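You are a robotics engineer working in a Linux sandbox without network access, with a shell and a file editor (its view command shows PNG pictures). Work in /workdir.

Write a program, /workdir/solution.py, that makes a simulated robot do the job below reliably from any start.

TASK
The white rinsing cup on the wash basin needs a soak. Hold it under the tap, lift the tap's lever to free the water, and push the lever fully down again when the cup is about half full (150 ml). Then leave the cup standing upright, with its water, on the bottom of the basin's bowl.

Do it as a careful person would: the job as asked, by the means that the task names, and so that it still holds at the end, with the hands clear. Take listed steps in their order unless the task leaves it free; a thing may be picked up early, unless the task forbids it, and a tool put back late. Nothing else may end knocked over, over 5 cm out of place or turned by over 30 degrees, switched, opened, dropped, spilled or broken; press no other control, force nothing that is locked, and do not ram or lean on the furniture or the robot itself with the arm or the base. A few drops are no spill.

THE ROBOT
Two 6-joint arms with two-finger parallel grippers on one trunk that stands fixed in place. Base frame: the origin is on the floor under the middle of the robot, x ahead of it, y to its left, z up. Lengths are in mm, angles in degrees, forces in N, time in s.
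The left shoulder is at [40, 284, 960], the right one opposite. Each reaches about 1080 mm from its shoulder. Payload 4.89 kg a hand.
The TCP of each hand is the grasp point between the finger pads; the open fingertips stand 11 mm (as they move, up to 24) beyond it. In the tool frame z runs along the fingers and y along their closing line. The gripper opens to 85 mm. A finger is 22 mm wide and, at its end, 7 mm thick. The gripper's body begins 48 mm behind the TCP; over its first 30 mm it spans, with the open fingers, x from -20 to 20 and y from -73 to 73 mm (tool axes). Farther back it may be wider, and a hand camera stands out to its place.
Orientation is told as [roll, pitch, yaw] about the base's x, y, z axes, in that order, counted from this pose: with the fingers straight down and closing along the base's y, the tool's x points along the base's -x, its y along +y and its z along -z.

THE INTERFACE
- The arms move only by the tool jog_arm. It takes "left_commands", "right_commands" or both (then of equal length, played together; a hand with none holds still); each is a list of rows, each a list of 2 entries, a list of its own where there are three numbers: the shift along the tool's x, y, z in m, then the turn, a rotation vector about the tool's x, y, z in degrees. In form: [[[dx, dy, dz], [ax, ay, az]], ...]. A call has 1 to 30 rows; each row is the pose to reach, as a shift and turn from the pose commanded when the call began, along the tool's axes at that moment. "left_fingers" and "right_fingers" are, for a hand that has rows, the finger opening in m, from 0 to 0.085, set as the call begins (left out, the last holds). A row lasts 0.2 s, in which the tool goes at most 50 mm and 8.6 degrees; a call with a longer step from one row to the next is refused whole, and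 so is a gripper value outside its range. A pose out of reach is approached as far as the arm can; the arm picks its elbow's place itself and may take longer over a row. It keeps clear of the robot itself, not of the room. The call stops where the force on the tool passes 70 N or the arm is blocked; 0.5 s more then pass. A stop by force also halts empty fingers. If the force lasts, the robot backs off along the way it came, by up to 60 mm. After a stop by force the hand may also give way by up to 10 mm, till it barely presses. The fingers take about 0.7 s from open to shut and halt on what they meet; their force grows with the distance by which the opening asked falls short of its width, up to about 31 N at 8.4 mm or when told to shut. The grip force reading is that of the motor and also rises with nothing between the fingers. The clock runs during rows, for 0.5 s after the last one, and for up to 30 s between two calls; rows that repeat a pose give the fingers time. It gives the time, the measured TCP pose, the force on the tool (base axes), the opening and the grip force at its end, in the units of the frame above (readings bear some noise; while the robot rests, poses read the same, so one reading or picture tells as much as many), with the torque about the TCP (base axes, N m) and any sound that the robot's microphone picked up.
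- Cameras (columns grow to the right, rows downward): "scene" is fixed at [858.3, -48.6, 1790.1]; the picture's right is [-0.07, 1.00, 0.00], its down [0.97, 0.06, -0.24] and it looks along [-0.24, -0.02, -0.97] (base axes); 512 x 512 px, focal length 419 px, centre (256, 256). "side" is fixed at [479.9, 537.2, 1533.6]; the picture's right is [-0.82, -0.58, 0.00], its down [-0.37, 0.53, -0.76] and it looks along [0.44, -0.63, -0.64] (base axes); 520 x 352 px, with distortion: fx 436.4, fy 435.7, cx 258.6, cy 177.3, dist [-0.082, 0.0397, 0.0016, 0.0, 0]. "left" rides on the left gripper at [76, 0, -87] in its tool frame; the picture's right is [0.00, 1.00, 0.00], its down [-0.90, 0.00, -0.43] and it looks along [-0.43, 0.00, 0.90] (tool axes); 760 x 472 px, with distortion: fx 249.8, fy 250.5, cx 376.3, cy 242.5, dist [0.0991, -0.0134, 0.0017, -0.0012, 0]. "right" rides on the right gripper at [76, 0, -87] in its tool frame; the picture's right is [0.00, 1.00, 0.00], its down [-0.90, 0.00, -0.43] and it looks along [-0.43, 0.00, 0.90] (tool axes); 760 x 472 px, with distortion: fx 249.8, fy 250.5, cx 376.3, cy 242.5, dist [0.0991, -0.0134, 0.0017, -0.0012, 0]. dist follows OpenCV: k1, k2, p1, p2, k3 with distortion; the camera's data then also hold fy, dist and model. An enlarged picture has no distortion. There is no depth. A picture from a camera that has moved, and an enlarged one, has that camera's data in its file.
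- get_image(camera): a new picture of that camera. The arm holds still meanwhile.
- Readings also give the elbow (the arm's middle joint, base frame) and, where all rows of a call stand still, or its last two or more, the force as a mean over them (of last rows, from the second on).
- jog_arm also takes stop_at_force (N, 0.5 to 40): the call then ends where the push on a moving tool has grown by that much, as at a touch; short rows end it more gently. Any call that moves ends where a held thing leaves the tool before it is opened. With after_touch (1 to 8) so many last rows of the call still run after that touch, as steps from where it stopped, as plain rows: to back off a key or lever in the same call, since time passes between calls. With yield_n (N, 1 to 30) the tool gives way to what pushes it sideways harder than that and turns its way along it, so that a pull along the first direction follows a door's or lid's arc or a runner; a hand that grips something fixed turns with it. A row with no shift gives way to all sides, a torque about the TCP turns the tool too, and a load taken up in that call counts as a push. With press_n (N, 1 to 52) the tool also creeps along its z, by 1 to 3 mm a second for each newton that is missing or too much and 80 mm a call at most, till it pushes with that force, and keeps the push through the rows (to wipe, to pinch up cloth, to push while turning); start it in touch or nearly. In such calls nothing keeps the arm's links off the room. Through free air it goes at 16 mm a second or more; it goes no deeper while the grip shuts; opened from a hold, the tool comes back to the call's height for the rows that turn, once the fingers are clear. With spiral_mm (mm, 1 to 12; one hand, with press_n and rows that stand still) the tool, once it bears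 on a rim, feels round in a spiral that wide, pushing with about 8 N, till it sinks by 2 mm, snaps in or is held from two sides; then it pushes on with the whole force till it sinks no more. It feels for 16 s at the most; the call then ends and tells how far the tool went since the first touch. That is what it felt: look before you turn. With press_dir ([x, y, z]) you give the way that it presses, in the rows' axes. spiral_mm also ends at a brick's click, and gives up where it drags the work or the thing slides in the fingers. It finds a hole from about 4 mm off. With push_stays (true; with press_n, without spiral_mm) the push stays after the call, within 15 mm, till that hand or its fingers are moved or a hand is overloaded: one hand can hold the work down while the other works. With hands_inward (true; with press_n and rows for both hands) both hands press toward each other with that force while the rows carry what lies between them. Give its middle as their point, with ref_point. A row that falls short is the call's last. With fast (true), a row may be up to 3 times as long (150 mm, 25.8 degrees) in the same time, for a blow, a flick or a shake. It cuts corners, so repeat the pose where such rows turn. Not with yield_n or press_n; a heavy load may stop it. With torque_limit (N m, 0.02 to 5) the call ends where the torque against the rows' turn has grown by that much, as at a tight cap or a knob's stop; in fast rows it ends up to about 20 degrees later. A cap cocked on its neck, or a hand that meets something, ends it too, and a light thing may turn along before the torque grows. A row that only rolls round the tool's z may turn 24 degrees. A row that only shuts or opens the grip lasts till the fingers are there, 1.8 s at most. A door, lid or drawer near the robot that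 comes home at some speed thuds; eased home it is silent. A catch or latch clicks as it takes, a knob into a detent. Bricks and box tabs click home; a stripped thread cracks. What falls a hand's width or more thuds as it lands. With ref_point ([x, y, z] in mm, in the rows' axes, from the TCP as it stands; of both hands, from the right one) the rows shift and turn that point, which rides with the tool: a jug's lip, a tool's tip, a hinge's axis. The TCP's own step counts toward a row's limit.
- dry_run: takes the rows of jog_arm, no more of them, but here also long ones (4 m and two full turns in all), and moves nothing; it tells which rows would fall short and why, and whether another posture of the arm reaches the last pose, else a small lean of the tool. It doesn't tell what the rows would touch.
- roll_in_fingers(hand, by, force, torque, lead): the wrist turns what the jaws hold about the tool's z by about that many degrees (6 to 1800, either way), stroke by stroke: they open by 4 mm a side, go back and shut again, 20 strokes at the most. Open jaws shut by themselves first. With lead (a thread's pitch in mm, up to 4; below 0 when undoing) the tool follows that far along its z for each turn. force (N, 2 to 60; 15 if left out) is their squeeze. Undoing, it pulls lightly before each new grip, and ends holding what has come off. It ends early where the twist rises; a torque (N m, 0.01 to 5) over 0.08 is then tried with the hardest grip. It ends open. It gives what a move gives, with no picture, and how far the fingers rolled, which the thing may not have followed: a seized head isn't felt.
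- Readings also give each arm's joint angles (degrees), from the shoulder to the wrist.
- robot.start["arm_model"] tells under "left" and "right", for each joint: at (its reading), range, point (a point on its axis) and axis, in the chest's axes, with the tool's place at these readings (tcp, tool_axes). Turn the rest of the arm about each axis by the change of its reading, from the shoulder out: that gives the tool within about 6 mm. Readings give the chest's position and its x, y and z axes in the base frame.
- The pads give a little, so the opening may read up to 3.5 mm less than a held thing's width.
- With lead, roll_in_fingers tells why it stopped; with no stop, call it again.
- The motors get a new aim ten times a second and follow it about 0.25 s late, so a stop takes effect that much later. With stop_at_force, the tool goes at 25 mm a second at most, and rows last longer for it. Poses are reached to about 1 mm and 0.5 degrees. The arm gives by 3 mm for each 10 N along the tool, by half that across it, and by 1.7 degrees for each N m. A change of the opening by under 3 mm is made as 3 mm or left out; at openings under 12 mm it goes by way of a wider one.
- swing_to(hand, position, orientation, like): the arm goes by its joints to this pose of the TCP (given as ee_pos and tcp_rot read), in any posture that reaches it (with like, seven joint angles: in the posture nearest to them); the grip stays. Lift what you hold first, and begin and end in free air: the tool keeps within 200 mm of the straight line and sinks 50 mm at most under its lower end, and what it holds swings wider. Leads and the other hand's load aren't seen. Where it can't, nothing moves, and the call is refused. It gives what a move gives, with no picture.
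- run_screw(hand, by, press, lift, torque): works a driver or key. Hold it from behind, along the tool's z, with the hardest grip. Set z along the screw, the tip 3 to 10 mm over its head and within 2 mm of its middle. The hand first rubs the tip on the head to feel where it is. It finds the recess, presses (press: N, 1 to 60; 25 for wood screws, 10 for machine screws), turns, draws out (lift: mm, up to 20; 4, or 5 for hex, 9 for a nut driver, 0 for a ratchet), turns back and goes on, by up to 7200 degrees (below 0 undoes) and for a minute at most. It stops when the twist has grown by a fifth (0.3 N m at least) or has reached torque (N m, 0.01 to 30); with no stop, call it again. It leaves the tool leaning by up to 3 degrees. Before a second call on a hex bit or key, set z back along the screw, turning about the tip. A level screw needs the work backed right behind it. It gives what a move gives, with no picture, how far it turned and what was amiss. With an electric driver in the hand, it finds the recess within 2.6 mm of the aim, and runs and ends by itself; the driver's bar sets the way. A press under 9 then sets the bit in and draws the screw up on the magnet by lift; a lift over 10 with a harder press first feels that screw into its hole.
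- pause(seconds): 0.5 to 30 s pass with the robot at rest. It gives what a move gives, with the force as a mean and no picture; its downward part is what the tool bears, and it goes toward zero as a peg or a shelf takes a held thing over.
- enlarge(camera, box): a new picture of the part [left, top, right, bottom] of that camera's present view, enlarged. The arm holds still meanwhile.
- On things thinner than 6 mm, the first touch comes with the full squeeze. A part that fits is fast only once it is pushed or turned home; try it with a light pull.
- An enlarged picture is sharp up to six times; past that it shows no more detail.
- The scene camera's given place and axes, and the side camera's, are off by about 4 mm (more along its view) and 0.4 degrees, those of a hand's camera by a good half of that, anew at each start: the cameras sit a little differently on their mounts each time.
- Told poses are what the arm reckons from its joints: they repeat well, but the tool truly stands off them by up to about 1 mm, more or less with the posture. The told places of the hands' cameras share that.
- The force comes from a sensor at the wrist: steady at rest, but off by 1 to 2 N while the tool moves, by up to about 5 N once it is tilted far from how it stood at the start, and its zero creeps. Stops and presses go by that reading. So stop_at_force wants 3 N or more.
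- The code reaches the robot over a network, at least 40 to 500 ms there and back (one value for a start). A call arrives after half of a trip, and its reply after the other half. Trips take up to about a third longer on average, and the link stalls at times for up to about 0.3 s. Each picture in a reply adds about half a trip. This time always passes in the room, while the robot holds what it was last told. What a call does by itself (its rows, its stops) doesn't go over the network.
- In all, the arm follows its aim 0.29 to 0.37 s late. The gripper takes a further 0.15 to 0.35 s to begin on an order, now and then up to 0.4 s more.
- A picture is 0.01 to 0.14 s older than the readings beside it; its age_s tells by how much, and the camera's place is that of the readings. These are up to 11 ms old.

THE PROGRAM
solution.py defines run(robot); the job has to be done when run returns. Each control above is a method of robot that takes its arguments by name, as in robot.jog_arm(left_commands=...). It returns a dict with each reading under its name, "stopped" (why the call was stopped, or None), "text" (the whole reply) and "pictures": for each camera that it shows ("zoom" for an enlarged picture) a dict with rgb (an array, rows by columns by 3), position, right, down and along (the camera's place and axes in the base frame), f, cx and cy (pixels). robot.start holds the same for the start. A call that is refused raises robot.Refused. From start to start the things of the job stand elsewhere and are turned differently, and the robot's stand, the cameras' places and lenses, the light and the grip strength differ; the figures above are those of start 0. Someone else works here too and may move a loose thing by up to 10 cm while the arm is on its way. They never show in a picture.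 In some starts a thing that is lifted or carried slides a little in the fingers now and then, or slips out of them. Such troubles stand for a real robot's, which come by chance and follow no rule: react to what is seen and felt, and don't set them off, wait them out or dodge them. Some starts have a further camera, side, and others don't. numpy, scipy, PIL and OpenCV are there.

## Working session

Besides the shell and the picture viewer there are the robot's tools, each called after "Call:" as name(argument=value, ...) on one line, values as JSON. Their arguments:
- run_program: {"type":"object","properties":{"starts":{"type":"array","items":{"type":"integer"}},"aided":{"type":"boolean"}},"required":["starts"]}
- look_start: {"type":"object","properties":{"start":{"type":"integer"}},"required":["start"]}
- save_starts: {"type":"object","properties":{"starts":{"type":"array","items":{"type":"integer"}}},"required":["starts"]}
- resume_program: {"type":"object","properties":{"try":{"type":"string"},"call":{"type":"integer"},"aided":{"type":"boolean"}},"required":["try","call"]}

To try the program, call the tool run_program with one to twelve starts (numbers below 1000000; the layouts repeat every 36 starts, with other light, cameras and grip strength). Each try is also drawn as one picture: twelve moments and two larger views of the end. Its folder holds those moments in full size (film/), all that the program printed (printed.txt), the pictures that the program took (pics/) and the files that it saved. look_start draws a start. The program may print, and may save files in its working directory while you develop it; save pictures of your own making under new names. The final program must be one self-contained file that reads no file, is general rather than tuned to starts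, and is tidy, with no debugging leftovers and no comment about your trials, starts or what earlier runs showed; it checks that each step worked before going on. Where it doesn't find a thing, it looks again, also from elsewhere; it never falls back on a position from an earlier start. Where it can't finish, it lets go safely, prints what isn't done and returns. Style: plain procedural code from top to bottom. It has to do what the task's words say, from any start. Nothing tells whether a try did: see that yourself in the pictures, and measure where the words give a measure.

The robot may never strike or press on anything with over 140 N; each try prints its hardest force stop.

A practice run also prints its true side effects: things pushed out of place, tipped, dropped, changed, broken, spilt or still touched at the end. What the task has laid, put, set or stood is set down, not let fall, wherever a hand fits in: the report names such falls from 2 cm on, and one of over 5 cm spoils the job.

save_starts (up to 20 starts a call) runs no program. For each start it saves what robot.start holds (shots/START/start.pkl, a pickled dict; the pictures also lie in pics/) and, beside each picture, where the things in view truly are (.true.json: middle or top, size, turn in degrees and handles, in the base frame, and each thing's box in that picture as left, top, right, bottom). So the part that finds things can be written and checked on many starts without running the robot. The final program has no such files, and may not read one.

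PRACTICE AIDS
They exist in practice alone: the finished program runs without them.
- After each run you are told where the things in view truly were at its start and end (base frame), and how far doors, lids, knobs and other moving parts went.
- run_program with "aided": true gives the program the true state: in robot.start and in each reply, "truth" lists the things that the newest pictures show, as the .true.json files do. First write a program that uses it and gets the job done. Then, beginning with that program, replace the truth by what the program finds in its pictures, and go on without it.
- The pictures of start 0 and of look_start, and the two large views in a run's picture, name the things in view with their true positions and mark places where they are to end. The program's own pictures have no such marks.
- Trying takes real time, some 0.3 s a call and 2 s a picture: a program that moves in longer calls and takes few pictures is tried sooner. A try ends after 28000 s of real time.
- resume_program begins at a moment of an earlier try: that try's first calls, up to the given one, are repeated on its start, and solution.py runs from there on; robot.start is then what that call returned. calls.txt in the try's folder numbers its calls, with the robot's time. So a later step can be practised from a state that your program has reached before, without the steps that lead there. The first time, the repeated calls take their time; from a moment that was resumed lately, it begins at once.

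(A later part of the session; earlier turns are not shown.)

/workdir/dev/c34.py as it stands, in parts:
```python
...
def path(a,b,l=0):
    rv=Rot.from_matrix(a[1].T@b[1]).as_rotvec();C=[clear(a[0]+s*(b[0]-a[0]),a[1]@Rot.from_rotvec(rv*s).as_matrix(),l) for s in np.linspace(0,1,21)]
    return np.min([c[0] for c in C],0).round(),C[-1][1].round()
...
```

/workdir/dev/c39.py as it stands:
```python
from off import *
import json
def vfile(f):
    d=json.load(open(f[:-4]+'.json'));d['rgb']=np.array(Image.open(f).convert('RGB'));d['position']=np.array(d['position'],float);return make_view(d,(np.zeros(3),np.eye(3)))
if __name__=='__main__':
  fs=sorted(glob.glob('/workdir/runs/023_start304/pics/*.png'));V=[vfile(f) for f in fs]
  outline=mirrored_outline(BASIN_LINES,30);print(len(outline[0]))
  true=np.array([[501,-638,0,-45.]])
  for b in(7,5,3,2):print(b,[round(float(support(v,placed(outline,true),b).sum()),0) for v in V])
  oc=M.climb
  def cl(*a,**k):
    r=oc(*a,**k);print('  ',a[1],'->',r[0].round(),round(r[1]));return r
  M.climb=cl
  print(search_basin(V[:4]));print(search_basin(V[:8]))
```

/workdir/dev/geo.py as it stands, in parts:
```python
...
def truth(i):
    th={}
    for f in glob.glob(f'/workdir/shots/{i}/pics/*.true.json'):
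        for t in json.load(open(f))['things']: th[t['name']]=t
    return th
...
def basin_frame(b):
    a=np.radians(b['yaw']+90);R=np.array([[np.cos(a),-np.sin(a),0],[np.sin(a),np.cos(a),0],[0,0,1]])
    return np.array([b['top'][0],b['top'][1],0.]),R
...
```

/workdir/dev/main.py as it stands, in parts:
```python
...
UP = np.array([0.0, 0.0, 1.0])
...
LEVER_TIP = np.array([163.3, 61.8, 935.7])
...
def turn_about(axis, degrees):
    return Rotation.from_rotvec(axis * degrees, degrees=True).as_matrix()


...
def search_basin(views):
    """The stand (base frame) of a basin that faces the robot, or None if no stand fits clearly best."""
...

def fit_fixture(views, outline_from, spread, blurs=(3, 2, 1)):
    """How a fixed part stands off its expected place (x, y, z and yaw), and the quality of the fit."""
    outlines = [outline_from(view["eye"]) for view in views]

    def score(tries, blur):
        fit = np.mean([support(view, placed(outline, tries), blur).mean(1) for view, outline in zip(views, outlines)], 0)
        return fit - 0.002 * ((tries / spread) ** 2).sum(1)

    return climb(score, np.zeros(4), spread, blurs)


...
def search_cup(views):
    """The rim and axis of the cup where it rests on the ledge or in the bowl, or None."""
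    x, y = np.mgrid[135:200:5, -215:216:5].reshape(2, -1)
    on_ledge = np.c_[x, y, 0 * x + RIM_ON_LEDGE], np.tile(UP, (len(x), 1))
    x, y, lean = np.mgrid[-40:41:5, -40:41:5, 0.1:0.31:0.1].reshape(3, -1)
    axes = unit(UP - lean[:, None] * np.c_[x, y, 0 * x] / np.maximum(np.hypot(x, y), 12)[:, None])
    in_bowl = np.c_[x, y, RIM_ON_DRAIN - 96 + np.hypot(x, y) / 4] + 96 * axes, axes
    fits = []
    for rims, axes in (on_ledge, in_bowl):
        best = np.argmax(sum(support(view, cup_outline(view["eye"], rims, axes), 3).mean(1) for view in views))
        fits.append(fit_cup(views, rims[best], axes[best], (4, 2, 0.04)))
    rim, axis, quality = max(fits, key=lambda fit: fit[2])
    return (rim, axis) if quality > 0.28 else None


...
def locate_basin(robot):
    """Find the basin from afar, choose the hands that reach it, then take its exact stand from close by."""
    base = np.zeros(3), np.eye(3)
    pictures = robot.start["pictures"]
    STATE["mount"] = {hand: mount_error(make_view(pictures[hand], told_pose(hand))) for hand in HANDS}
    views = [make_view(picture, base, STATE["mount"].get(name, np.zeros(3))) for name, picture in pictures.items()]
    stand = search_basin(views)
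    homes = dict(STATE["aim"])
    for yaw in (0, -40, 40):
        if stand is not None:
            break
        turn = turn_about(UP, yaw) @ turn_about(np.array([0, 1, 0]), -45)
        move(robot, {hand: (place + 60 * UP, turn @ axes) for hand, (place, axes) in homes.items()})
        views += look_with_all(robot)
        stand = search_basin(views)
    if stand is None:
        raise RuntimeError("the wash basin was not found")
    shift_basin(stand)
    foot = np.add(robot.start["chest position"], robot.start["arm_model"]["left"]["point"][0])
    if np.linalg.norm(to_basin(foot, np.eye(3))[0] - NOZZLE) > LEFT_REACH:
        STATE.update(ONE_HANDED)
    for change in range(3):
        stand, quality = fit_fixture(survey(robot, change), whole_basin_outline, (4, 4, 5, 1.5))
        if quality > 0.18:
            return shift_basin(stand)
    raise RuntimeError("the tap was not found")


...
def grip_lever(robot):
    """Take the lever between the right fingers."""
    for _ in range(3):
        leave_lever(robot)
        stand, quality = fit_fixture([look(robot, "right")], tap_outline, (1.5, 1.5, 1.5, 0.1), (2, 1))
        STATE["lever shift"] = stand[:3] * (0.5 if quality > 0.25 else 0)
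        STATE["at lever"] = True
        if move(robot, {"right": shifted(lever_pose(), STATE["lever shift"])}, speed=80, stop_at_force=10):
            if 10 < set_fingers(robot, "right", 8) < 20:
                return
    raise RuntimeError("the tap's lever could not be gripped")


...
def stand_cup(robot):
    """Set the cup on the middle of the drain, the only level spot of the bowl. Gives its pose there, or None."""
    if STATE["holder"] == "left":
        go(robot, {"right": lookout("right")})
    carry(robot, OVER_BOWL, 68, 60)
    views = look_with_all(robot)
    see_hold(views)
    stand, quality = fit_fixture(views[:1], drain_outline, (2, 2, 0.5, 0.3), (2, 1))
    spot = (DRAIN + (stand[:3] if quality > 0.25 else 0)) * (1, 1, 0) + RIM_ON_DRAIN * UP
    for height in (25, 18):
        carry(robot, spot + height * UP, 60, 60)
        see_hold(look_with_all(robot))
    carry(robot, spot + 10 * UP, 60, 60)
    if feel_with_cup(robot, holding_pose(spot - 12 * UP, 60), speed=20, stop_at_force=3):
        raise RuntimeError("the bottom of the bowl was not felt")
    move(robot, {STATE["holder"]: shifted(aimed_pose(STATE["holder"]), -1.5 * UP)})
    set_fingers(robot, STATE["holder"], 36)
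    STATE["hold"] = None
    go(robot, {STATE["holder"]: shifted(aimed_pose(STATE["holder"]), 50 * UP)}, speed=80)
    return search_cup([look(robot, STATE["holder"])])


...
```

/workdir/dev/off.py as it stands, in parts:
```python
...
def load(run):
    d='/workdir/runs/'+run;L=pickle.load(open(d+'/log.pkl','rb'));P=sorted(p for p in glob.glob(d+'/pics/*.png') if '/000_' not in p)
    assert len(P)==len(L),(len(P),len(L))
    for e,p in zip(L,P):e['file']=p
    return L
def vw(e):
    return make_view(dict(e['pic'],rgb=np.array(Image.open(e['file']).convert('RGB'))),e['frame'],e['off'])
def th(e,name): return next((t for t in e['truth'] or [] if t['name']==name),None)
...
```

Call:
run_program(starts=[16,52,88,124,160,196,232,268,304,340,376,412], aided=true)

```text
start 16: the program ran to its end; ended at 98 s after 63 calls; force stops 0; side effects: none; picture: runs/024_start16/film.png
truly, at the start (base frame, mm): rinsing cup middle [678.0, -706.0, 868.0], turned -82.0 degrees; wash basin top [501.0, -638.0, 677.0], turned -135.0 degrees
truly, at the end (base frame, mm): rinsing cup middle [500.0, -636.0, 724.0], turned -125.0 degrees; wash basin top [501.0, -638.0, 677.0], turned -135.0 degrees; basin tap lever middle [638.0, -755.0, 914.0], turned to -0.0 degrees (shut 0.0, open 26.0); basin tap heat collar middle [633.0, -764.0, 889.0], turned to 1.9 degrees (shut -45.0, open 45.0); face wash bottle middle [510.0, -883.0, 920.0], turned -103.0 degrees; face wash bottle pump middle [504.0, -881.0, 1048.0], slid to -0.0 (shut 0.0, open 14.0)
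truly, parts that move: basin tap lever turns from 0 (shut) to 26 (open) degrees: -0 at the start, -0 to 5.6 on the way, -0 at the end; basin tap heat collar turns from -45 (shut) to 45 (open) degrees: -0 at the start, -0 to 1.9 on the way, 1.9 at the end; face wash bottle pump slides from 0 (shut) to 14 (open) mm: -0 at the start, -0 to -0 on the way, -0 at the end
Done: the tap is shut and the cup stands in the bowl with about 151 ml.

start 52: the program ran to its end; ended at 109 s after 63 calls; force stops 0; side effects: none; picture: runs/024_start52/film.png
truly, at the start (base frame, mm): rinsing cup middle [678.0, -706.0, 868.0], turned -82.0 degrees; wash basin top [501.0, -638.0, 677.0], turned -135.0 degrees
truly, at the end (base frame, mm): rinsing cup middle [499.0, -638.0, 724.0], turned -127.0 degrees; wash basin top [501.0, -638.0, 677.0], turned -135.0 degrees; basin tap lever middle [638.0, -755.0, 914.0], turned to -0.0 degrees (shut 0.0, open 26.0); basin tap heat collar middle [633.0, -764.0, 889.0], turned to 1.7 degrees (shut -45.0, open 45.0); face wash bottle middle [510.0, -883.0, 920.0], turned -103.0 degrees; face wash bottle pump middle [504.0, -881.0, 1048.0], slid to -0.0 (shut 0.0, open 14.0)
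truly, parts that move: basin tap lever turns from 0 (shut) to 26 (open) degrees: -0 at the start, -0 to 4.9 on the way, -0 at the end; basin tap heat collar turns from -45 (shut) to 45 (open) degrees: -0 at the start, -0 to 1.7 on the way, 1.7 at the end; face wash bottle pump slides from 0 (shut) to 14 (open) mm: -0 at the start, -0 to -0 on the way, -0 at the end; basin stop valve turns from 0 (shut) to 90 (open) degrees: 90 at the start, 90 to 90 on the way, 90 at the end
Done: the tap is shut and the cup stands in the bowl with about 155 ml.

start 88: the program ran to its end; ended at 107 s after 63 calls; force stops 0; side effects: none; picture: runs/024_start88/film.png
truly, at the start (base frame, mm): rinsing cup middle [678.0, -706.0, 868.0], turned -82.0 degrees; wash basin top [501.0, -638.0, 677.0], turned -135.0 degrees; hair oil spray spray button middle [63.0, -555.0, 759.0], slid to -0.0 (shut 0.0, open 5.0)
truly, at the end (base frame, mm): rinsing cup middle [501.0, -637.0, 724.0], turned -129.0 degrees; wash basin top [501.0, -638.0, 677.0], turned -135.0 degrees; basin tap lever middle [638.0, -755.0, 914.0], turned to -0.0 degrees (shut 0.0, open 26.0); basin tap heat collar middle [633.0, -764.0, 889.0], turned to 1.8 degrees (shut -45.0, open 45.0); face wash bottle middle [510.0, -883.0, 920.0], turned -103.0 degrees; face wash bottle pump middle [504.0, -881.0, 1048.0], slid to -0.0 (shut 0.0, open 14.0)
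truly, parts that move: hair oil spray spray button slides from 0 (shut) to 5 (open) mm: -0 at the start, -0 to -0 on the way, -0 at the end; basin tap lever turns from 0 (shut) to 26 (open) degrees: -0 at the start, -0 to 5 on the way, -0 at the end; basin tap heat collar turns from -45 (shut) to 45 (open) degrees: -0 at the start, -0 to 1.9 on the way, 1.8 at the end; face wash bottle pump slides from 0 (shut) to 14 (open) mm: -0 at the start, -0 to -0 on the way, -0 at the end
Done: the tap is shut and the cup stands in the bowl with about 153 ml.

start 124: the program ran to its end; ended at 111 s after 59 calls; force stops 0; side effects: none; picture: runs/024_start124/film.png
truly, at the start (base frame, mm): rinsing cup middle [678.0, -706.0, 868.0], turned -82.0 degrees; wash basin top [501.0, -638.0, 677.0], turned -135.0 degrees
truly, at the end (base frame, mm): rinsing cup middle [500.0, -637.0, 724.0], turned -126.0 degrees; wash basin top [501.0, -638.0, 677.0], turned -135.0 degrees; basin tap lever middle [638.0, -755.0, 914.0], turned to -0.0 degrees (shut 0.0, open 26.0); basin tap heat collar middle [633.0, -764.0, 889.0], turned to 1.8 degrees (shut -45.0, open 45.0); face wash bottle middle [510.0, -883.0, 920.0], turned -103.0 degrees; face wash bottle pump middle [504.0, -881.0, 1048.0], slid to -0.0 (shut 0.0, open 14.0)
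truly, parts that move: basin tap lever turns from 0 (shut) to 26 (open) degrees: -0 at the start, -0 to 5.6 on the way, -0 at the end; basin tap heat collar turns from -45 (shut) to 45 (open) degrees: -0 at the start, -0 to 1.9 on the way, 1.8 at the end; face wash bottle pump slides from 0 (shut) to 14 (open) mm: -0 at the start, -0 to -0 on the way, -0 at the end
Done: the tap is shut and the cup stands in the bowl with about 155 ml.

start 160: the program ran to its end; ended at 100 s after 59 calls; force stops 0; side effects: none; picture: runs/024_start160/film.png
truly, at the start (base frame, mm): rinsing cup middle [678.0, -706.0, 868.0], turned -82.0 degrees; wash basin top [501.0, -638.0, 677.0], turned -135.0 degrees; hair oil spray spray button middle [63.0, -555.0, 759.0], slid to -0.0 (shut 0.0, open 5.0)
truly, at the end (base frame, mm): rinsing cup middle [499.0, -637.0, 724.0], turned -125.0 degrees; wash basin top [501.0, -638.0, 677.0], turned -135.0 degrees; basin tap lever middle [638.0, -755.0, 914.0], turned to -0.0 degrees (shut 0.0, open 26.0); basin tap heat collar middle [633.0, -764.0, 889.0], turned to 2.4 degrees (shut -45.0, open 45.0); face wash bottle middle [510.0, -883.0, 920.0], turned -103.0 degrees; face wash bottle pump middle [504.0, -881.0, 1048.0], slid to -0.0 (shut 0.0, open 14.0)
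truly, parts that move: hair oil spray spray button slides from 0 (shut) to 5 (open) mm: -0 at the start, -0 to -0 on the way, -0 at the end; basin tap lever turns from 0 (shut) to 26 (open) degrees: -0 at the start, -0 to 5.9 on the way, -0 at the end; basin tap heat collar turns from -45 (shut) to 45 (open) degrees: -0 at the start, -0 to 2.5 on the way, 2.4 at the end; face wash bottle pump slides from 0 (shut) to 14 (open) mm: -0 at the start, -0 to -0 on the way, -0 at the end
Done: the tap is shut and the cup stands in the bowl with about 147 ml.

start 196: the program ran to its end; ended at 102 s after 57 calls; force stops 0; side effects: none; picture: runs/024_start196/film.png
truly, at the start (base frame, mm): rinsing cup middle [678.0, -706.0, 868.0], turned -82.0 degrees; wash basin top [501.0, -638.0, 677.0], turned -135.0 degrees
truly, at the end (base frame, mm): rinsing cup middle [500.0, -637.0, 724.0], turned -128.0 degrees; wash basin top [501.0, -638.0, 677.0], turned -135.0 degrees; basin tap lever middle [638.0, -755.0, 914.0], turned to -0.0 degrees (shut 0.0, open 26.0); basin tap heat collar middle [633.0, -764.0, 889.0], turned to 1.9 degrees (shut -45.0, open 45.0); face wash bottle middle [510.0, -883.0, 920.0], turned -103.0 degrees; face wash bottle pump middle [504.0, -881.0, 1048.0], slid to -0.0 (shut 0.0, open 14.0)
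truly, parts that move: basin tap lever turns from 0 (shut) to 26 (open) degrees: -0 at the start, -0 to 6.4 on the way, -0 at the end; basin tap heat collar turns from -45 (shut) to 45 (open) degrees: -0 at the start, -0 to 1.9 on the way, 1.9 at the end; face wash bottle pump slides from 0 (shut) to 14 (open) mm: -0 at the start, -0 to -0 on the way, -0 at the end; basin stop valve turns from 0 (shut) to 90 (open) degrees: 90 at the start, 90 to 90 on the way, 90 at the end
Done: the tap is shut and the cup stands in the bowl with about 138 ml.

start 232: the program ran to its end; ended at 102 s after 71 calls; force stops 0; side effects: none; picture: runs/024_start232/film.png
truly, at the start (base frame, mm): rinsing cup middle [678.0, -706.0, 868.0], turned -82.0 degrees; wash basin top [501.0, -638.0, 677.0], turned -135.0 degrees; hair oil spray spray button middle [63.0, -555.0, 759.0], slid to -0.0 (shut 0.0, open 5.0)
truly, at the end (base frame, mm): rinsing cup middle [499.0, -637.0, 724.0], turned -127.0 degrees; wash basin top [501.0, -638.0, 677.0], turned -135.0 degrees; basin tap lever middle [638.0, -755.0, 914.0], turned to -0.0 degrees (shut 0.0, open 26.0); basin tap heat collar middle [633.0, -764.0, 889.0], turned to 1.7 degrees (shut -45.0, open 45.0); face wash bottle middle [510.0, -883.0, 920.0], turned -103.0 degrees; face wash bottle pump middle [504.0, -881.0, 1048.0], slid to -0.0 (shut 0.0, open 14.0)
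truly, parts that move: hair oil spray spray button slides from 0 (shut) to 5 (open) mm: -0 at the start, -0 to -0 on the way, -0 at the end; basin tap lever turns from 0 (shut) to 26 (open) degrees: -0 at the start, -0 to 4.2 on the way, -0 at the end; basin tap heat collar turns from -45 (shut) to 45 (open) degrees: -0 at the start, -0 to 1.7 on the way, 1.7 at the end; face wash bottle pump slides from 0 (shut) to 14 (open) mm: -0 at the start, -0 to -0 on the way, -0 at the end
Done: the tap is shut and the cup stands in the bowl with about 151 ml.

start 268: the program ran to its end; ended at 144 s after 80 calls; force stops 0; side effects: none; picture: runs/024_start268/film.png
truly, at the start (base frame, mm): rinsing cup middle [678.0, -706.0, 868.0], turned -82.0 degrees; wash basin top [501.0, -638.0, 677.0], turned -135.0 degrees; hair oil spray spray button middle [63.0, -555.0, 759.0], slid to -0.0 (shut 0.0, open 5.0)
truly, at the end (base frame, mm): rinsing cup middle [500.0, -637.0, 724.0], turned -127.0 degrees; wash basin top [501.0, -638.0, 677.0], turned -135.0 degrees; basin tap lever middle [638.0, -755.0, 914.0], turned to -0.0 degrees (shut 0.0, open 26.0); basin tap heat collar middle [633.0, -764.0, 889.0], turned to 1.3 degrees (shut -45.0, open 45.0); face wash bottle middle [510.0, -883.0, 920.0], turned -103.0 degrees; face wash bottle pump middle [504.0, -881.0, 1048.0], slid to -0.0 (shut 0.0, open 14.0)
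truly, parts that move: hair oil spray spray button slides from 0 (shut) to 5 (open) mm: -0 at the start, -0 to -0 on the way, -0 at the end; basin tap lever turns from 0 (shut) to 26 (open) degrees: -0 at the start, -0 to 6.6 on the way, -0 at the end; basin tap heat collar turns from -45 (shut) to 45 (open) degrees: -0 at the start, -0 to 1.3 on the way, 1.3 at the end; face wash bottle pump slides from 0 (shut) to 14 (open) mm: -0 at the start, -0 to -0 on the way, -0 at the end
Done: the tap is shut and the cup stands in the bowl with about 155 ml.

start 304: the program ran to its end; ended at 101 s after 69 calls; force stops 0; side effects: none; picture: runs/024_start304/film.png
truly, at the start (base frame, mm): rinsing cup middle [678.0, -706.0, 868.0], turned -82.0 degrees; wash basin top [501.0, -638.0, 677.0], turned -135.0 degrees
truly, at the end (base frame, mm): rinsing cup middle [499.0, -638.0, 724.0], turned -126.0 degrees; wash basin top [501.0, -638.0, 677.0], turned -135.0 degrees; basin tap lever middle [637.0, -755.0, 914.0], turned to -0.0 degrees (shut 0.0, open 26.0); basin tap heat collar middle [633.0, -764.0, 889.0], turned to 1.1 degrees (shut -45.0, open 45.0); face wash bottle middle [510.0, -883.0, 920.0], turned -103.0 degrees; face wash bottle pump middle [504.0, -881.0, 1048.0], slid to -0.0 (shut 0.0, open 14.0)
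truly, parts that move: basin tap lever turns from 0 (shut) to 26 (open) degrees: -0 at the start, -0 to 4.9 on the way, -0 at the end; basin tap heat collar turns from -45 (shut) to 45 (open) degrees: -0 at the start, -0 to 1.1 on the way, 1.1 at the end; face wash bottle pump slides from 0 (shut) to 14 (open) mm: -0 at the start, -0 to -0 on the way, -0 at the end; basin stop valve turns from 0 (shut) to 90 (open) degrees: 90 at the start, 90 to 90 on the way, 90 at the end
Done: the tap is shut and the cup stands in the bowl with about 149 ml.

start 340: the program ran to its end; ended at 102 s after 59 calls; force stops 0; side effects: none; picture: runs/024_start340/film.png
truly, at the start (base frame, mm): rinsing cup middle [678.0, -706.0, 868.0], turned -82.0 degrees; wash basin top [501.0, -638.0, 677.0], turned -135.0 degrees; hair oil spray spray button middle [63.0, -555.0, 759.0], slid to -0.0 (shut 0.0, open 5.0)
truly, at the end (base frame, mm): rinsing cup middle [500.0, -637.0, 724.0], turned -127.0 degrees; wash basin top [501.0, -638.0, 677.0], turned -135.0 degrees; basin tap lever middle [638.0, -755.0, 914.0], turned to -0.0 degrees (shut 0.0, open 26.0); basin tap heat collar middle [633.0, -764.0, 889.0], turned to 1.7 degrees (shut -45.0, open 45.0); face wash bottle middle [510.0, -883.0, 920.0], turned -103.0 degrees; face wash bottle pump middle [504.0, -881.0, 1048.0], slid to -0.0 (shut 0.0, open 14.0)
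truly, parts that move: hair oil spray spray button slides from 0 (shut) to 5 (open) mm: -0 at the start, -0 to -0 on the way, -0 at the end; basin tap lever turns from 0 (shut) to 26 (open) degrees: -0 at the start, -0 to 5.7 on the way, -0 at the end; basin tap heat collar turns from -45 (shut) to 45 (open) degrees: -0 at the start, -0 to 1.8 on the way, 1.7 at the end; face wash bottle pump slides from 0 (shut) to 14 (open) mm: -0 at the start, -0 to -0 on the way, -0 at the end
Done: the tap is shut and the cup stands in the bowl with about 142 ml.

start 376: the program ran to its end; ended at 118 s after 65 calls; force stops 0; side effects: none; picture: runs/024_start376/film.png
truly, at the start (base frame, mm): rinsing cup middle [678.0, -706.0, 868.0], turned -82.0 degrees; wash basin top [501.0, -638.0, 677.0], turned -135.0 degrees
truly, at the end (base frame, mm): rinsing cup middle [501.0, -636.0, 724.0], turned -125.0 degrees; wash basin top [501.0, -638.0, 677.0], turned -135.0 degrees; basin tap lever middle [638.0, -755.0, 914.0], turned to -0.0 degrees (shut 0.0, open 26.0); basin tap heat collar middle [633.0, -764.0, 889.0], turned to 1.8 degrees (shut -45.0, open 45.0); face wash bottle middle [510.0, -883.0, 920.0], turned -103.0 degrees; face wash bottle pump middle [504.0, -881.0, 1048.0], slid to -0.0 (shut 0.0, open 14.0)
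truly, parts that move: basin tap lever turns from 0 (shut) to 26 (open) degrees: -0 at the start, -0 to 4 on the way, -0 at the end; basin tap heat collar turns from -45 (shut) to 45 (open) degrees: -0 at the start, -0 to 1.8 on the way, 1.8 at the end; face wash bottle pump slides from 0 (shut) to 14 (open) mm: -0 at the start, -0 to -0 on the way, -0 at the end; basin stop valve turns from 0 (shut) to 90 (open) degrees: 90 at the start, 90 to 90 on the way, 90 at the end
Done: the tap is shut and the cup stands in the bowl with about 155 ml.

start 412: the program ran to its end; ended at 111 s after 59 calls; force stops 0; side effects: none; picture: runs/024_start412/film.png
truly, at the start (base frame, mm): rinsing cup middle [678.0, -706.0, 868.0], turned -82.0 degrees; wash basin top [501.0, -638.0, 677.0], turned -135.0 degrees
truly, at the end (base frame, mm): rinsing cup middle [499.0, -637.0, 724.0], turned -126.0 degrees; wash basin top [501.0, -638.0, 677.0], turned -135.0 degrees; basin tap lever middle [638.0, -755.0, 914.0], turned to -0.0 degrees (shut 0.0, open 26.0); basin tap heat collar middle [633.0, -764.0, 889.0], turned to 1.5 degrees (shut -45.0, open 45.0); face wash bottle middle [510.0, -883.0, 920.0], turned -103.0 degrees; face wash bottle pump middle [504.0, -881.0, 1048.0], slid to -0.0 (shut 0.0, open 14.0)
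truly, parts that move: basin tap lever turns from 0 (shut) to 26 (open) degrees: -0 at the start, -0 to 5 on the way, -0 at the end; basin tap heat collar turns from -45 (shut) to 45 (open) degrees: -0 at the start, -0 to 1.8 on the way, 1.5 at the end; face wash bottle pump slides from 0 (shut) to 14 (open) mm: -0 at the start, -0 to -0 on the way, -0 at the end
Done: the tap is shut and the cup stands in the bowl with about 135 ml.
```

```bash
cd /workdir; cp dev/main.py dev/main_v2.py
python - <<'E'
import re,numpy as np,glob
for d in sorted(glob.glob('runs/024_*')):
    T=open(d+'/debug.txt').read().split('\n');out=[];prev=None
    for l in T:
        m=re.match(r'#(\d+) t[\d.]+ (\w+) .*R (\[[^\]]*\]) F(\[[^\]]*\]) w([\d.]+) cup (\(.*?\)) lever',l)
        if m:
            p,F=np.array(eval(m[3])),np.array(eval(m[4]))
            if float(m[5])<20 and np.linalg.norm(F)>3.5: out.append(f'#{m[1]} {p.round()} {F}')
    print(d[-8:],' '.join(re.findall(r'water_in (\d+)','\n'.join(T))),'|',[l for l in T if l.startswith('#')][-1][-50:],'\n     ',out[:5])
E
grep -v fit_cup runs/024_start268/debug.txt | sed 's/L \[-7[^R]*//' | sed -n '/== hold_under/,$p' | cut -c1-150
```

```text
start124 0 24 53 75 99 155 155 | up ([-1.4, -0.0, 724.0], 1) lever -0.0 collar 1.8  
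      []
_start16 0 25 38 60 76 97 115 153 151 | cup ([-2.1, 0.7, 724.0], 2) lever -0.0 collar 1.9  
      []
start160 0 0 76 88 147 147 | up ([-2.1, -0.7, 724.0], 4) lever -0.0 collar 2.4  
      []
start196 0 25 56 85 138 138 | up ([-1.4, -0.0, 724.0], 2) lever -0.0 collar 1.9  
      []
start232 0 17 30 43 50 63 82 90 104 117 126 151 151 | up ([-2.1, -0.7, 724.0], 2) lever -0.0 collar 1.7  
      []
start268 0 32 61 90 155 155 | up ([-1.4, -0.0, 724.0], 1) lever -0.0 collar 1.3  
      ['#29 [ 20.  34. 774.] [ 2.  -0.1  3.2]', '#76 [ 23.  38. 777.] [ 2.1 -1.6  2.5]']
start304 0 0 0 43 61 75 94 109 124 149 149 | up ([-1.4, -1.4, 724.0], 2) lever -0.0 collar 1.1  
      []
start340 0 25 46 70 88 142 142 | up ([-1.4, -0.0, 724.0], 2) lever -0.0 collar 1.7  
      []
start376 0 0 32 51 65 87 106 124 155 155 | cup ([-1.4, 1.4, 724.0], 2) lever -0.0 collar 1.8  
      []
start412 0 0 0 94 136 135 | up ([-2.1, -0.7, 724.0], 3) lever -0.0 collar 1.5  
      ['#42 [ 84.  58. 858.] [-1.6 -2.  -2.5]', '#53 [ 23.  42. 782.] [-1.8 -2.5 -2.4]', '#54 [ 23.  42. 782.] [-1.9 -2.5 -2.1]']
_start52 0 0 36 60 76 97 115 155 155 | up ([-1.4, -1.4, 724.0], 1) lever -0.0 collar 1.7  
      ['#24 [ 97.  81. 876.] [ 0.8  2.2 -3.2]']
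_start88 0 20 41 61 76 95 117 153 153 | cup ([-0.7, 0.7, 724.0], 1) lever -0.0 collar 1.8  
      ['#59 [ 20.  32. 769.] [ 3.4 -1.2  2.3]']
== hold_under_tap
== stand_cup
#20 t39.9 jog R [34.4, 52.9, 860.7] F[0.6, -0.1, 0.3] w6.7 cup ([18.4, 15.6, 812.0], 1) lever 0.0 collar -0.0 
    fit_fixture drain_outline [-0.2  -0.19  0.06 -0.02] q 0.29 0.01s
#22 t43.3 jog R [18.8, 34.6, 799.8] F[0.2, -0.6, 0.7] w6.7 cup ([-2.8, -0.0, 750.0], 1) lever 0.0 collar -0.0 
#24 t45.3 jog R [20.0, 34.3, 793.1] F[0.9, -0.3, 0.5] w6.7 cup ([-0.7, -0.7, 744.0], 1) lever 0.0 collar -0.0 
#26 t47.5 jog R [20.1, 34.4, 785.4] F[0.4, -0.3, 0.5] w6.7 cup ([-0.7, -0.7, 736.0], 1) lever 0.0 collar -0.0 
#27 t49.7 jog R [19.4, 35.0, 773.7] F[0.9, -0.4, 1.2] w6.7 cup ([-1.4, -0.0, 724.0], 1) lever 0.0 collar -0.0 STOP stopped in row 7 (right hand): the 
#28 t51.0 pau R [19.4, 35.0, 773.7] F[0.7, -0.2, 1.1] w6.7 cup ([-1.4, -0.0, 724.0], 1) lever 0.0 collar -0.0 
#29 t52.4 jog R [19.6, 34.5, 773.7] F[2.0, -0.1, 3.2] w6.7 cup ([-1.4, -0.0, 724.0], 1) lever 0.0 collar -0.0 
#30 t54.8 jog R [19.6, 34.7, 772.5] F[0.4, -0.3, 1.0] w35.8 cup ([-0.7, -0.7, 724.0], 0) lever 0.0 collar -0.0 
#31 t56.8 jog R [20.1, 34.6, 822.1] F[0.8, -0.4, 0.8] w35.8 cup ([-0.7, -0.7, 724.0], 0) lever 0.0 collar -0.0 
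== take_cup
#33 t58.9 jog R [21.6, 34.9, 807.8] F[0.7, -0.3, 0.8] w35.8 cup ([-0.7, -0.7, 724.0], 0) lever 0.0 collar -0.0 
#35 t62.1 jog R [20.1, 37.4, 770.1] F[0.9, -0.1, 1.3] w35.8 cup ([-0.7, -0.7, 724.0], 0) lever 0.0 collar -0.0 
#37 t65.2 jog R [20.4, 36.6, 770.3] F[-0.8, 0.1, 2.8] w7.7 cup ([-0.7, 2.1, 724.0], 1) lever 0.0 collar -0.0 
== lift_cup
#38 t67.2 jog R [19.1, 34.9, 797.8] F[0.6, -0.4, 0.1] w7.0 cup ([-2.1, 0.7, 751.0], 0) lever 0.0 collar -0.0 
#39 t69.2 jog R [35.7, 51.4, 852.8] F[0.3, -0.7, -0.1] w7.0 cup ([19.1, 14.8, 806.0], 0) lever 0.0 collar -0.0 
== hold_under_tap
#41 t72.0 jog R [82.4, 53.9, 854.7] F[0.3, -0.3, 0.0] w7.0 cup ([65.8, 17.7, 808.0], 0) lever 0.0 collar -0.0 
== fill_cup
    water_in 0 0.02s
== pour
#44 t78.0 jog R [96.8, 86.3, 860.5] F[0.4, -0.7, -0.8] w7.0 cup ([59.4, 100.4, 813.0], 2) lever 0.0 collar -0.0 
#45 t80.4 jog R [98.6, 79.3, 874.6] F[0.3, 0.9, -2.4] w7.0 cup ([61.5, 94.0, 827.0], 3) lever 6.6 collar 0.9 
#46 t81.8 jog R [96.1, 86.4, 860.2] F[0.3, -0.5, -0.2] w7.0 cup ([58.7, 101.1, 812.0], 3) lever 6.6 collar 1.1 
#47 t86.6 jog R [82.7, 53.5, 853.9] F[0.7, -0.4, 0.1] w7.0 cup ([67.2, 17.7, 807.0], 1) lever 6.6 collar 1.1 
    water_in 32 0.02s
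#49 t88.5 pau R [82.6, 53.4, 853.8] F[0.9, -0.4, -0.3] w6.7 cup ([67.2, 17.7, 807.0], 1) lever 6.6 collar 1.1 
    water_in 61 0.02s
#51 t90.4 pau R [82.6, 53.4, 853.7] F[0.7, -0.3, -0.3] w6.7 cup ([67.2, 17.7, 807.0], 1) lever 6.6 collar 1.1 
    water_in 90 0.03s
#53 t92.3 pau R [82.6, 53.4, 853.6] F[0.8, -0.5, -0.9] w6.7 cup ([67.2, 17.7, 806.0], 1) lever 6.6 collar 1.1 
== shut_tap
#54 t95.2 jog R [66.0, 111.1, 856.9] F[0.4, -0.3, -1.5] w6.7 cup ([49.5, 75.0, 810.0], 1) lever 6.6 collar 1.1 
#55 t100.0 jog R [99.7, 71.4, 952.8] F[0.7, -0.1, -2.0] w6.7 cup ([67.2, 84.1, 901.0], 8) lever 6.6 collar 1.1 
#56 t101.8 jog R [140.1, 61.0, 942.2] F[0.2, -0.4, -1.5] w6.7 cup ([107.5, 73.5, 890.0], 8) lever 6.6 collar 1.1 
#57 t104.6 jog R [137.3, 67.6, 930.7] F[0.6, 2.1, 1.0] w6.7 cup ([104.7, 80.6, 879.0], 8) lever -0.0 collar 1.3 STOP stopped in row 10 (right hand): t
#58 t105.9 pau R [137.6, 67.2, 930.8] F[0.4, 1.7, 0.6] w6.7 cup ([105.4, 79.9, 879.0], 8) lever -0.0 collar 1.3 
#59 t107.8 jog R [98.6, 71.1, 952.8] F[0.4, -0.7, -1.8] w6.7 cup ([65.8, 84.1, 901.0], 8) lever -0.0 collar 1.3 
#60 t112.6 jog R [64.6, 110.4, 857.7] F[0.8, -0.9, -0.9] w6.7 cup ([49.5, 76.4, 805.0], 5) lever -0.0 collar 1.3 
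#61 t114.5 jog R [81.5, 54.1, 854.2] F[0.4, -0.5, -0.9] w6.7 cup ([65.8, 19.1, 801.0], 5) lever -0.0 collar 1.3 
#63 t116.6 jog R [83.6, 56.2, 857.5] F[1.0, 0.0, -1.8] w6.7 cup ([66.5, 18.4, 808.0], 0) lever -0.0 collar 1.3 
    water_in 155 0.02s
#65 t121.0 pau R [83.3, 56.4, 857.7] F[0.6, -0.1, -1.5] w6.7 cup ([66.5, 18.4, 808.0], 0) lever -0.0 collar 1.3 
    water_in 155 0.02s
== stand_cup
#67 t123.8 jog R [35.7, 53.9, 860.8] F[0.5, -1.0, -1.4] w6.4 cup ([19.1, 16.3, 805.0], 3) lever -0.0 collar 1.3 
    fit_fixture drain_outline [ 0.   -0.42  0.24 -0.  ] q 0.25 0.01s
#69 t127.0 jog R [23.1, 37.4, 803.8] F[0.7, -0.5, -1.2] w6.4 cup ([-1.4, -0.0, 750.0], 1) lever -0.0 collar 1.3 
#71 t129.1 jog R [22.8, 37.8, 796.5] F[0.7, 0.2, -0.7] w6.4 cup ([-1.4, -0.0, 743.0], 1) lever -0.0 collar 1.3 
#73 t131.0 jog R [22.7, 37.9, 788.7] F[0.4, -0.2, -0.9] w6.4 cup ([-1.4, -0.0, 736.0], 1) lever -0.0 collar 1.3 
#74 t133.2 jog R [22.7, 37.6, 777.2] F[1.1, -1.2, -0.3] w6.4 cup ([-1.4, -0.0, 724.0], 1) lever -0.0 collar 1.3 STOP stopped in row 7 (right hand): th
#75 t134.6 pau R [22.8, 37.6, 777.4] F[0.7, -0.9, -0.9] w6.4 cup ([-1.4, -0.0, 724.0], 1) lever -0.0 collar 1.3 
#76 t135.9 jog R [22.8, 38.0, 776.9] F[2.1, -1.6, 2.5] w6.4 cup ([-1.4, -0.0, 724.0], 1) lever -0.0 collar 1.3 
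#77 t138.3 jog R [22.7, 37.5, 776.0] F[0.3, -0.7, 1.2] w35.8 cup ([-1.4, -0.0, 724.0], 1) lever -0.0 collar 1.3 
#78 t140.3 jog R [23.0, 38.3, 825.5] F[0.6, -0.4, 0.8] w35.8 cup ([-1.4, -0.0, 724.0], 1) lever -0.0 collar 1.3 
#80 t143.4 jog R [41.7, 140.1, 970.1] F[0.3, -0.9, 0.1] w35.8 cup ([-1.4, -0.0, 724.0], 1) lever -0.0 collar 1.3 
```

```bash
cd /workdir; for d in runs/017_* runs/019_* runs/023_start13*; do echo -n "$(grep '^#' $d/debug.txt | tail -1 | grep -o 'cup ([^)]*)' | cut -c5-) "; done; echo; for d in runs/024_*; do grep 'drain_outline' $d/debug.txt | tail -1 | cut -c30-90 | tr '\n' ' '; grep shift_basin $d/debug.txt | tail -1 | cut -c16-50 | tr '\n' ' ';  sed -n '/== stand_cup/,$p' $d/debug.txt | grep '^#' | tail -6 | grep -o 'cup ([^)]*)' | cut -c5- | sed -n '1p;3p;4p;6p' | tr '\n' ' '; echo; done
```

```text
([0.0, -1.0, 724.0], 1) ([0.0, 0.0, 724.0], 1) ([0.0, 0.0, 724.0], 2) ([0.0, 0.0, 724.0], 1) ([0.0, 0.0, 724.0], 0) ([0.0, 0.0, 724.0], 1) ([-1.0, 0.0, 724.0], 1) ([0.0, -1.0, 724.0], 1) ([0.0, 2.0, 724.0], 2) ([0.0, 0.0, 724.0], 0) ([0.0, 1.0, 724.0], 1) ([0.0, -1.0, 724.0], 0) ([0.0, 1.0, 724.0], 1) ([0.0, -1.0, 724.0], 1) ([0.0, 0.0, 724.0], 0) ([0.0, 1.0, 724.0], 1) ([0.0, 1.0, 724.0], 2) ([-1.0, 0.0, 724.0], 0) ([0.0, 0.0, 724.0], 0) ([0.0, 0.0, 724.0], 0) ([-1.0, 0.0, 724.0], 1) ([0.0, -1.0, 724.0], 1) ([0.0, -1.0, 724.0], 1) ([0.0, 0.0, 724.0], 1) ([0.0, 0.0, 724.0], 1) ([0.0, 1.0, 724.0], 0) 
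 [ 0.07 -0.25  0.07 -0.02] q 0.25 0.01s  (array([ 0.55,  1.8 , -0.1 ]), np. ([-1.4, -0.0, 724.0], 0) ([-1.4, -0.0, 724.0], 0) ([-1.4, -0.0, 724.0], 1) ([-1.4, -0.0, 724.0], 1) 
 [ 0.23  0.29  0.13 -0.07] q 0.26 0.01s  (array([-1.57,  0.6 , -0.43]), np. ([-2.8, -0.0, 725.0], 0) ([-2.1, 0.7, 725.0], 0) ([-2.1, 0.7, 724.0], 2) ([-2.1, 0.7, 724.0], 2) 
 [-1.35  1.56  0.15  0.13] q 0.31 0.01s  (array([ 1.01, -1.11, -0.76]), np. ([-4.2, -1.4, 725.0], 2) ([-4.2, -1.4, 725.0], 2) ([-2.1, -0.7, 724.0], 4) ([-2.1, -0.7, 724.0], 4) 
 [-0.78  0.88  0.21 -0.04] q 0.26 0.01s  (array([-1.18, -2.11,  1.59]), np. ([-1.4, -0.0, 724.0], 1) ([-1.4, -0.0, 724.0], 1) ([-1.4, -0.0, 724.0], 2) ([-1.4, -0.0, 724.0], 2) 
 [-1.29  1.37  0.28  0.04] q 0.27 0.01s  (array([-1.24,  1.11, -1.35]), np. ([-3.5, -2.1, 725.0], 0) ([-2.8, -1.4, 725.0], 0) ([-2.1, -0.7, 724.0], 2) ([-2.1, -0.7, 724.0], 2) 
 [ 0.   -0.42  0.24 -0.  ] q 0.25 0.01s  (array([ 0.48,  1.81, -1.07]), np. ([-1.4, -0.0, 724.0], 1) ([-1.4, -0.0, 724.0], 1) ([-1.4, -0.0, 724.0], 1) ([-1.4, -0.0, 724.0], 1) 
 [-0.54  1.36  0.25 -0.08] q 0.32 0.01s  (array([-0.5 , -0.7 , -0.53]), np. ([-2.1, -0.7, 724.0], 1) ([-2.1, -0.7, 724.0], 1) ([-1.4, -1.4, 724.0], 2) ([-1.4, -1.4, 724.0], 2) 
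 [-0.79  0.3   0.16 -0.19] q 0.28 0.01s  (array([-1.28,  0.35,  0.45]), np. ([-2.8, -0.0, 725.0], 1) ([-2.8, -0.0, 724.0], 1) ([-1.4, -0.0, 724.0], 2) ([-1.4, -0.0, 724.0], 2) 
 [-0.28  1.14  0.26 -0.09] q 0.27 0.01s  (array([-0.93,  0.35, -1.06]), np. ([-2.1, 0.7, 724.0], 1) ([-2.1, 0.7, 724.0], 1) ([-1.4, 1.4, 724.0], 2) ([-1.4, 1.4, 724.0], 2) 
 [-1.24  1.37  0.09 -0.17] q 0.33 0.01s  (array([-1.69, -0.62,  0.49]), np. ([-3.5, -0.7, 725.0], 2) ([-3.5, -0.7, 724.0], 2) ([-2.1, -0.7, 724.0], 3) ([-2.1, -0.7, 724.0], 3) 
 [-2.09  1.99  0.23 -0.14] q 0.31 0.01s  (array([ 0.51, -0.89, -1.06]), np. ([-2.8, -2.8, 725.0], 0) ([-1.4, -2.8, 724.0], 0) ([-1.4, -1.4, 724.0], 1) ([-1.4, -1.4, 724.0], 1) 
 [-0.6  -0.54  0.21 -0.05] q 0.28 0.01s  (array([ 0.34,  3.16, -1.03]), np. ([-2.1, -0.7, 724.0], 0) ([-2.1, 0.7, 724.0], 0) ([-0.7, 0.7, 724.0], 1) ([-0.7, 0.7, 724.0], 1) 
```

```bash
cd /workdir/dev; sed -i 's/x, y = np.mgrid\[135:200:5, -215:216:5\]/x, y = np.mgrid[105:201:5, -225:226:5]/' main.py; grep -n 'np.mgrid\[105' main.py; cat > c42.py <<'E'
from c39 import *
from geo import truth,basin_frame
import re,os
from multiprocessing import Pool
def job(d):
    n=int(re.findall(r'\d+',d)[-1]);b=truth(n%36)['wash basin'];ot,Rt=basin_frame(b)
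    out=[]
    for names in(('left','right','scene','side'),('left','right','scene')):
        V=[vfile(f'{d}/pics/000_{c}.png') for c in names if os.path.exists(f'{d}/pics/000_{c}.png')]
        s=search_basin(V);out.append(None if s is None else np.r_[s[:3]-ot,s[3]-b['yaw']-90].round())
    return d,out
D={int(re.findall(r'\d+',d)[-1]):d for d in glob.glob('/workdir/shots/*')+glob.glob('/workdir/runs/0[12]*') if os.path.exists(d+'/pics/000_left.png')}
with Pool(4) as P:R=P.map(job,list(D.values()))
print(len(R))
for k in(0,1):
    E=np.array([o[k] for d,o in R if o[k] is not None]);print('none',[d[-8:] for d,o in R if o[k] is None],'max',abs(E).max(0),'std',E.std(0))
    print([(d[-8:],o[k]) for d,o in R if o[k] is not None and (abs(o[k])>[12,12,16,4]).any()])
E
nproc; time OMP_NUM_THREADS=1 python c42.py
```

```text
338:    x, y = np.mgrid[105:201:5, -225:226:5].reshape(2, -1)
2
75
none [] max [ 8.  7. 14.  4.] std [1.94 2.14 4.41 1.38]
[]
none ['_start52', 'start268', 'start376', 'start196'] max [16. 26. 10. 12.] std [3.16 3.98 4.5  1.95]
[('start304', array([-16., -26.,   7.,  12.]))]
real	2m14.482s
user	4m16.831s
sys	0m2.497s
```

```bash
cd /workdir/dev; cat > c43.py <<'E'
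from off import *
from geo import basin_frame
rng=np.random.default_rng(1)
for r in ('024_start16','024_start232','024_start196','024_start304','023_start133','023_start134','019_start125'):
    L=load(r);es=L[:2];b=th(es[0],'wash basin') or th(es[1],'wash basin');ot,Rt=basin_frame(b);out=r[-8:]
    for err in((0,0,0,0),(6,-6,12,3),(16,26,7,12),(-20,15,-10,-8)):
        o,R=ot+Rt@np.array(err[:3]),Rt@turn_about(UP,err[3]);V=[vw(dict(e,frame=(o,R))) for e in es];out+=' |'
        for sp,bl in(((4,4,5,1.5),(3,2,1)),((4,4,5,1.5),(6,3,2,1)),((12,12,15,4.5),(12,6,3,2,1))):
            st,q=fit_fixture(V,whole_basin_outline,sp,bl);o2=o+R@st[:3];R2=R@turn_about(UP,st[3])
            out+=f' {q:.2f}/{np.linalg.norm((o2+R2@LEVER_TIP-ot)@Rt-LEVER_TIP):.0f}'
    print(out)
E
python c43.py
```

```text
_start16 | 0.29/2 0.29/2 0.29/2 | 0.25/2 0.25/2 0.28/2 | 0.05/61 0.04/52 0.26/2 | 0.08/2 0.15/2 0.27/2
start232 | 0.26/3 0.26/3 0.26/3 | 0.23/3 0.23/3 0.25/3 | 0.05/63 0.04/51 0.23/3 | 0.12/2 0.12/2 0.24/3
start196 | 0.25/2 0.25/2 0.26/2 | 0.23/2 0.23/2 0.25/2 | 0.04/65 0.04/55 0.23/2 | 0.08/2 0.08/2 0.24/2
start304 | 0.29/1 0.29/1 0.29/1 | 0.27/1 0.27/1 0.29/1 | 0.05/52 0.05/52 0.26/1 | 0.13/1 0.14/1 0.28/1
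start133 | 0.35/2 0.35/2 0.35/2 | 0.33/2 0.33/2 0.35/2 | 0.03/58 0.03/59 0.32/2 | 0.13/2 0.21/2 0.34/2
start134 | 0.31/1 0.31/1 0.31/1 | 0.27/1 0.27/1 0.30/1 | 0.03/48 0.03/48 0.28/2 | 0.10/5 0.16/1 0.28/1
start125 | 0.32/1 0.32/1 0.32/1 | 0.30/1 0.29/1 0.31/1 | 0.04/51 0.02/48 0.29/1 | 0.12/3 0.18/1 0.31/1
```

```bash
cd /workdir/dev; python - <<'E'
s=open('main.py').read()
def rep(a,b,n=1):
    global s
    assert s.count(a)==n,(a,s.count(a));s=s.replace(a,b)
rep("whole_basin_outline, (4, 4, 5, 1.5))","whole_basin_outline, (12, 12, 15, 4.5), (12, 6, 3, 2, 1))")
rep("def fit_fixture(views, outline_from, spread, blurs=(3, 2, 1)):","def fit_fixture(views, outline_from, spread, blurs=(2, 1)):")
rep("tap_outline, (1.5, 1.5, 1.5, 0.1), (2, 1))","tap_outline, (1.5, 1.5, 1.5, 0.1))")
rep("drain_outline, (2, 2, 0.5, 0.3), (2, 1))","drain_outline, (2, 2, 0.5, 0.3))")
open('main.py','w').write(s)
E
python -m pyflakes main.py 2>/dev/null; awk 'length>127' main.py; cp main.py ../solution.py; cp main.py main_v3.py
```

```text
(no output)
```

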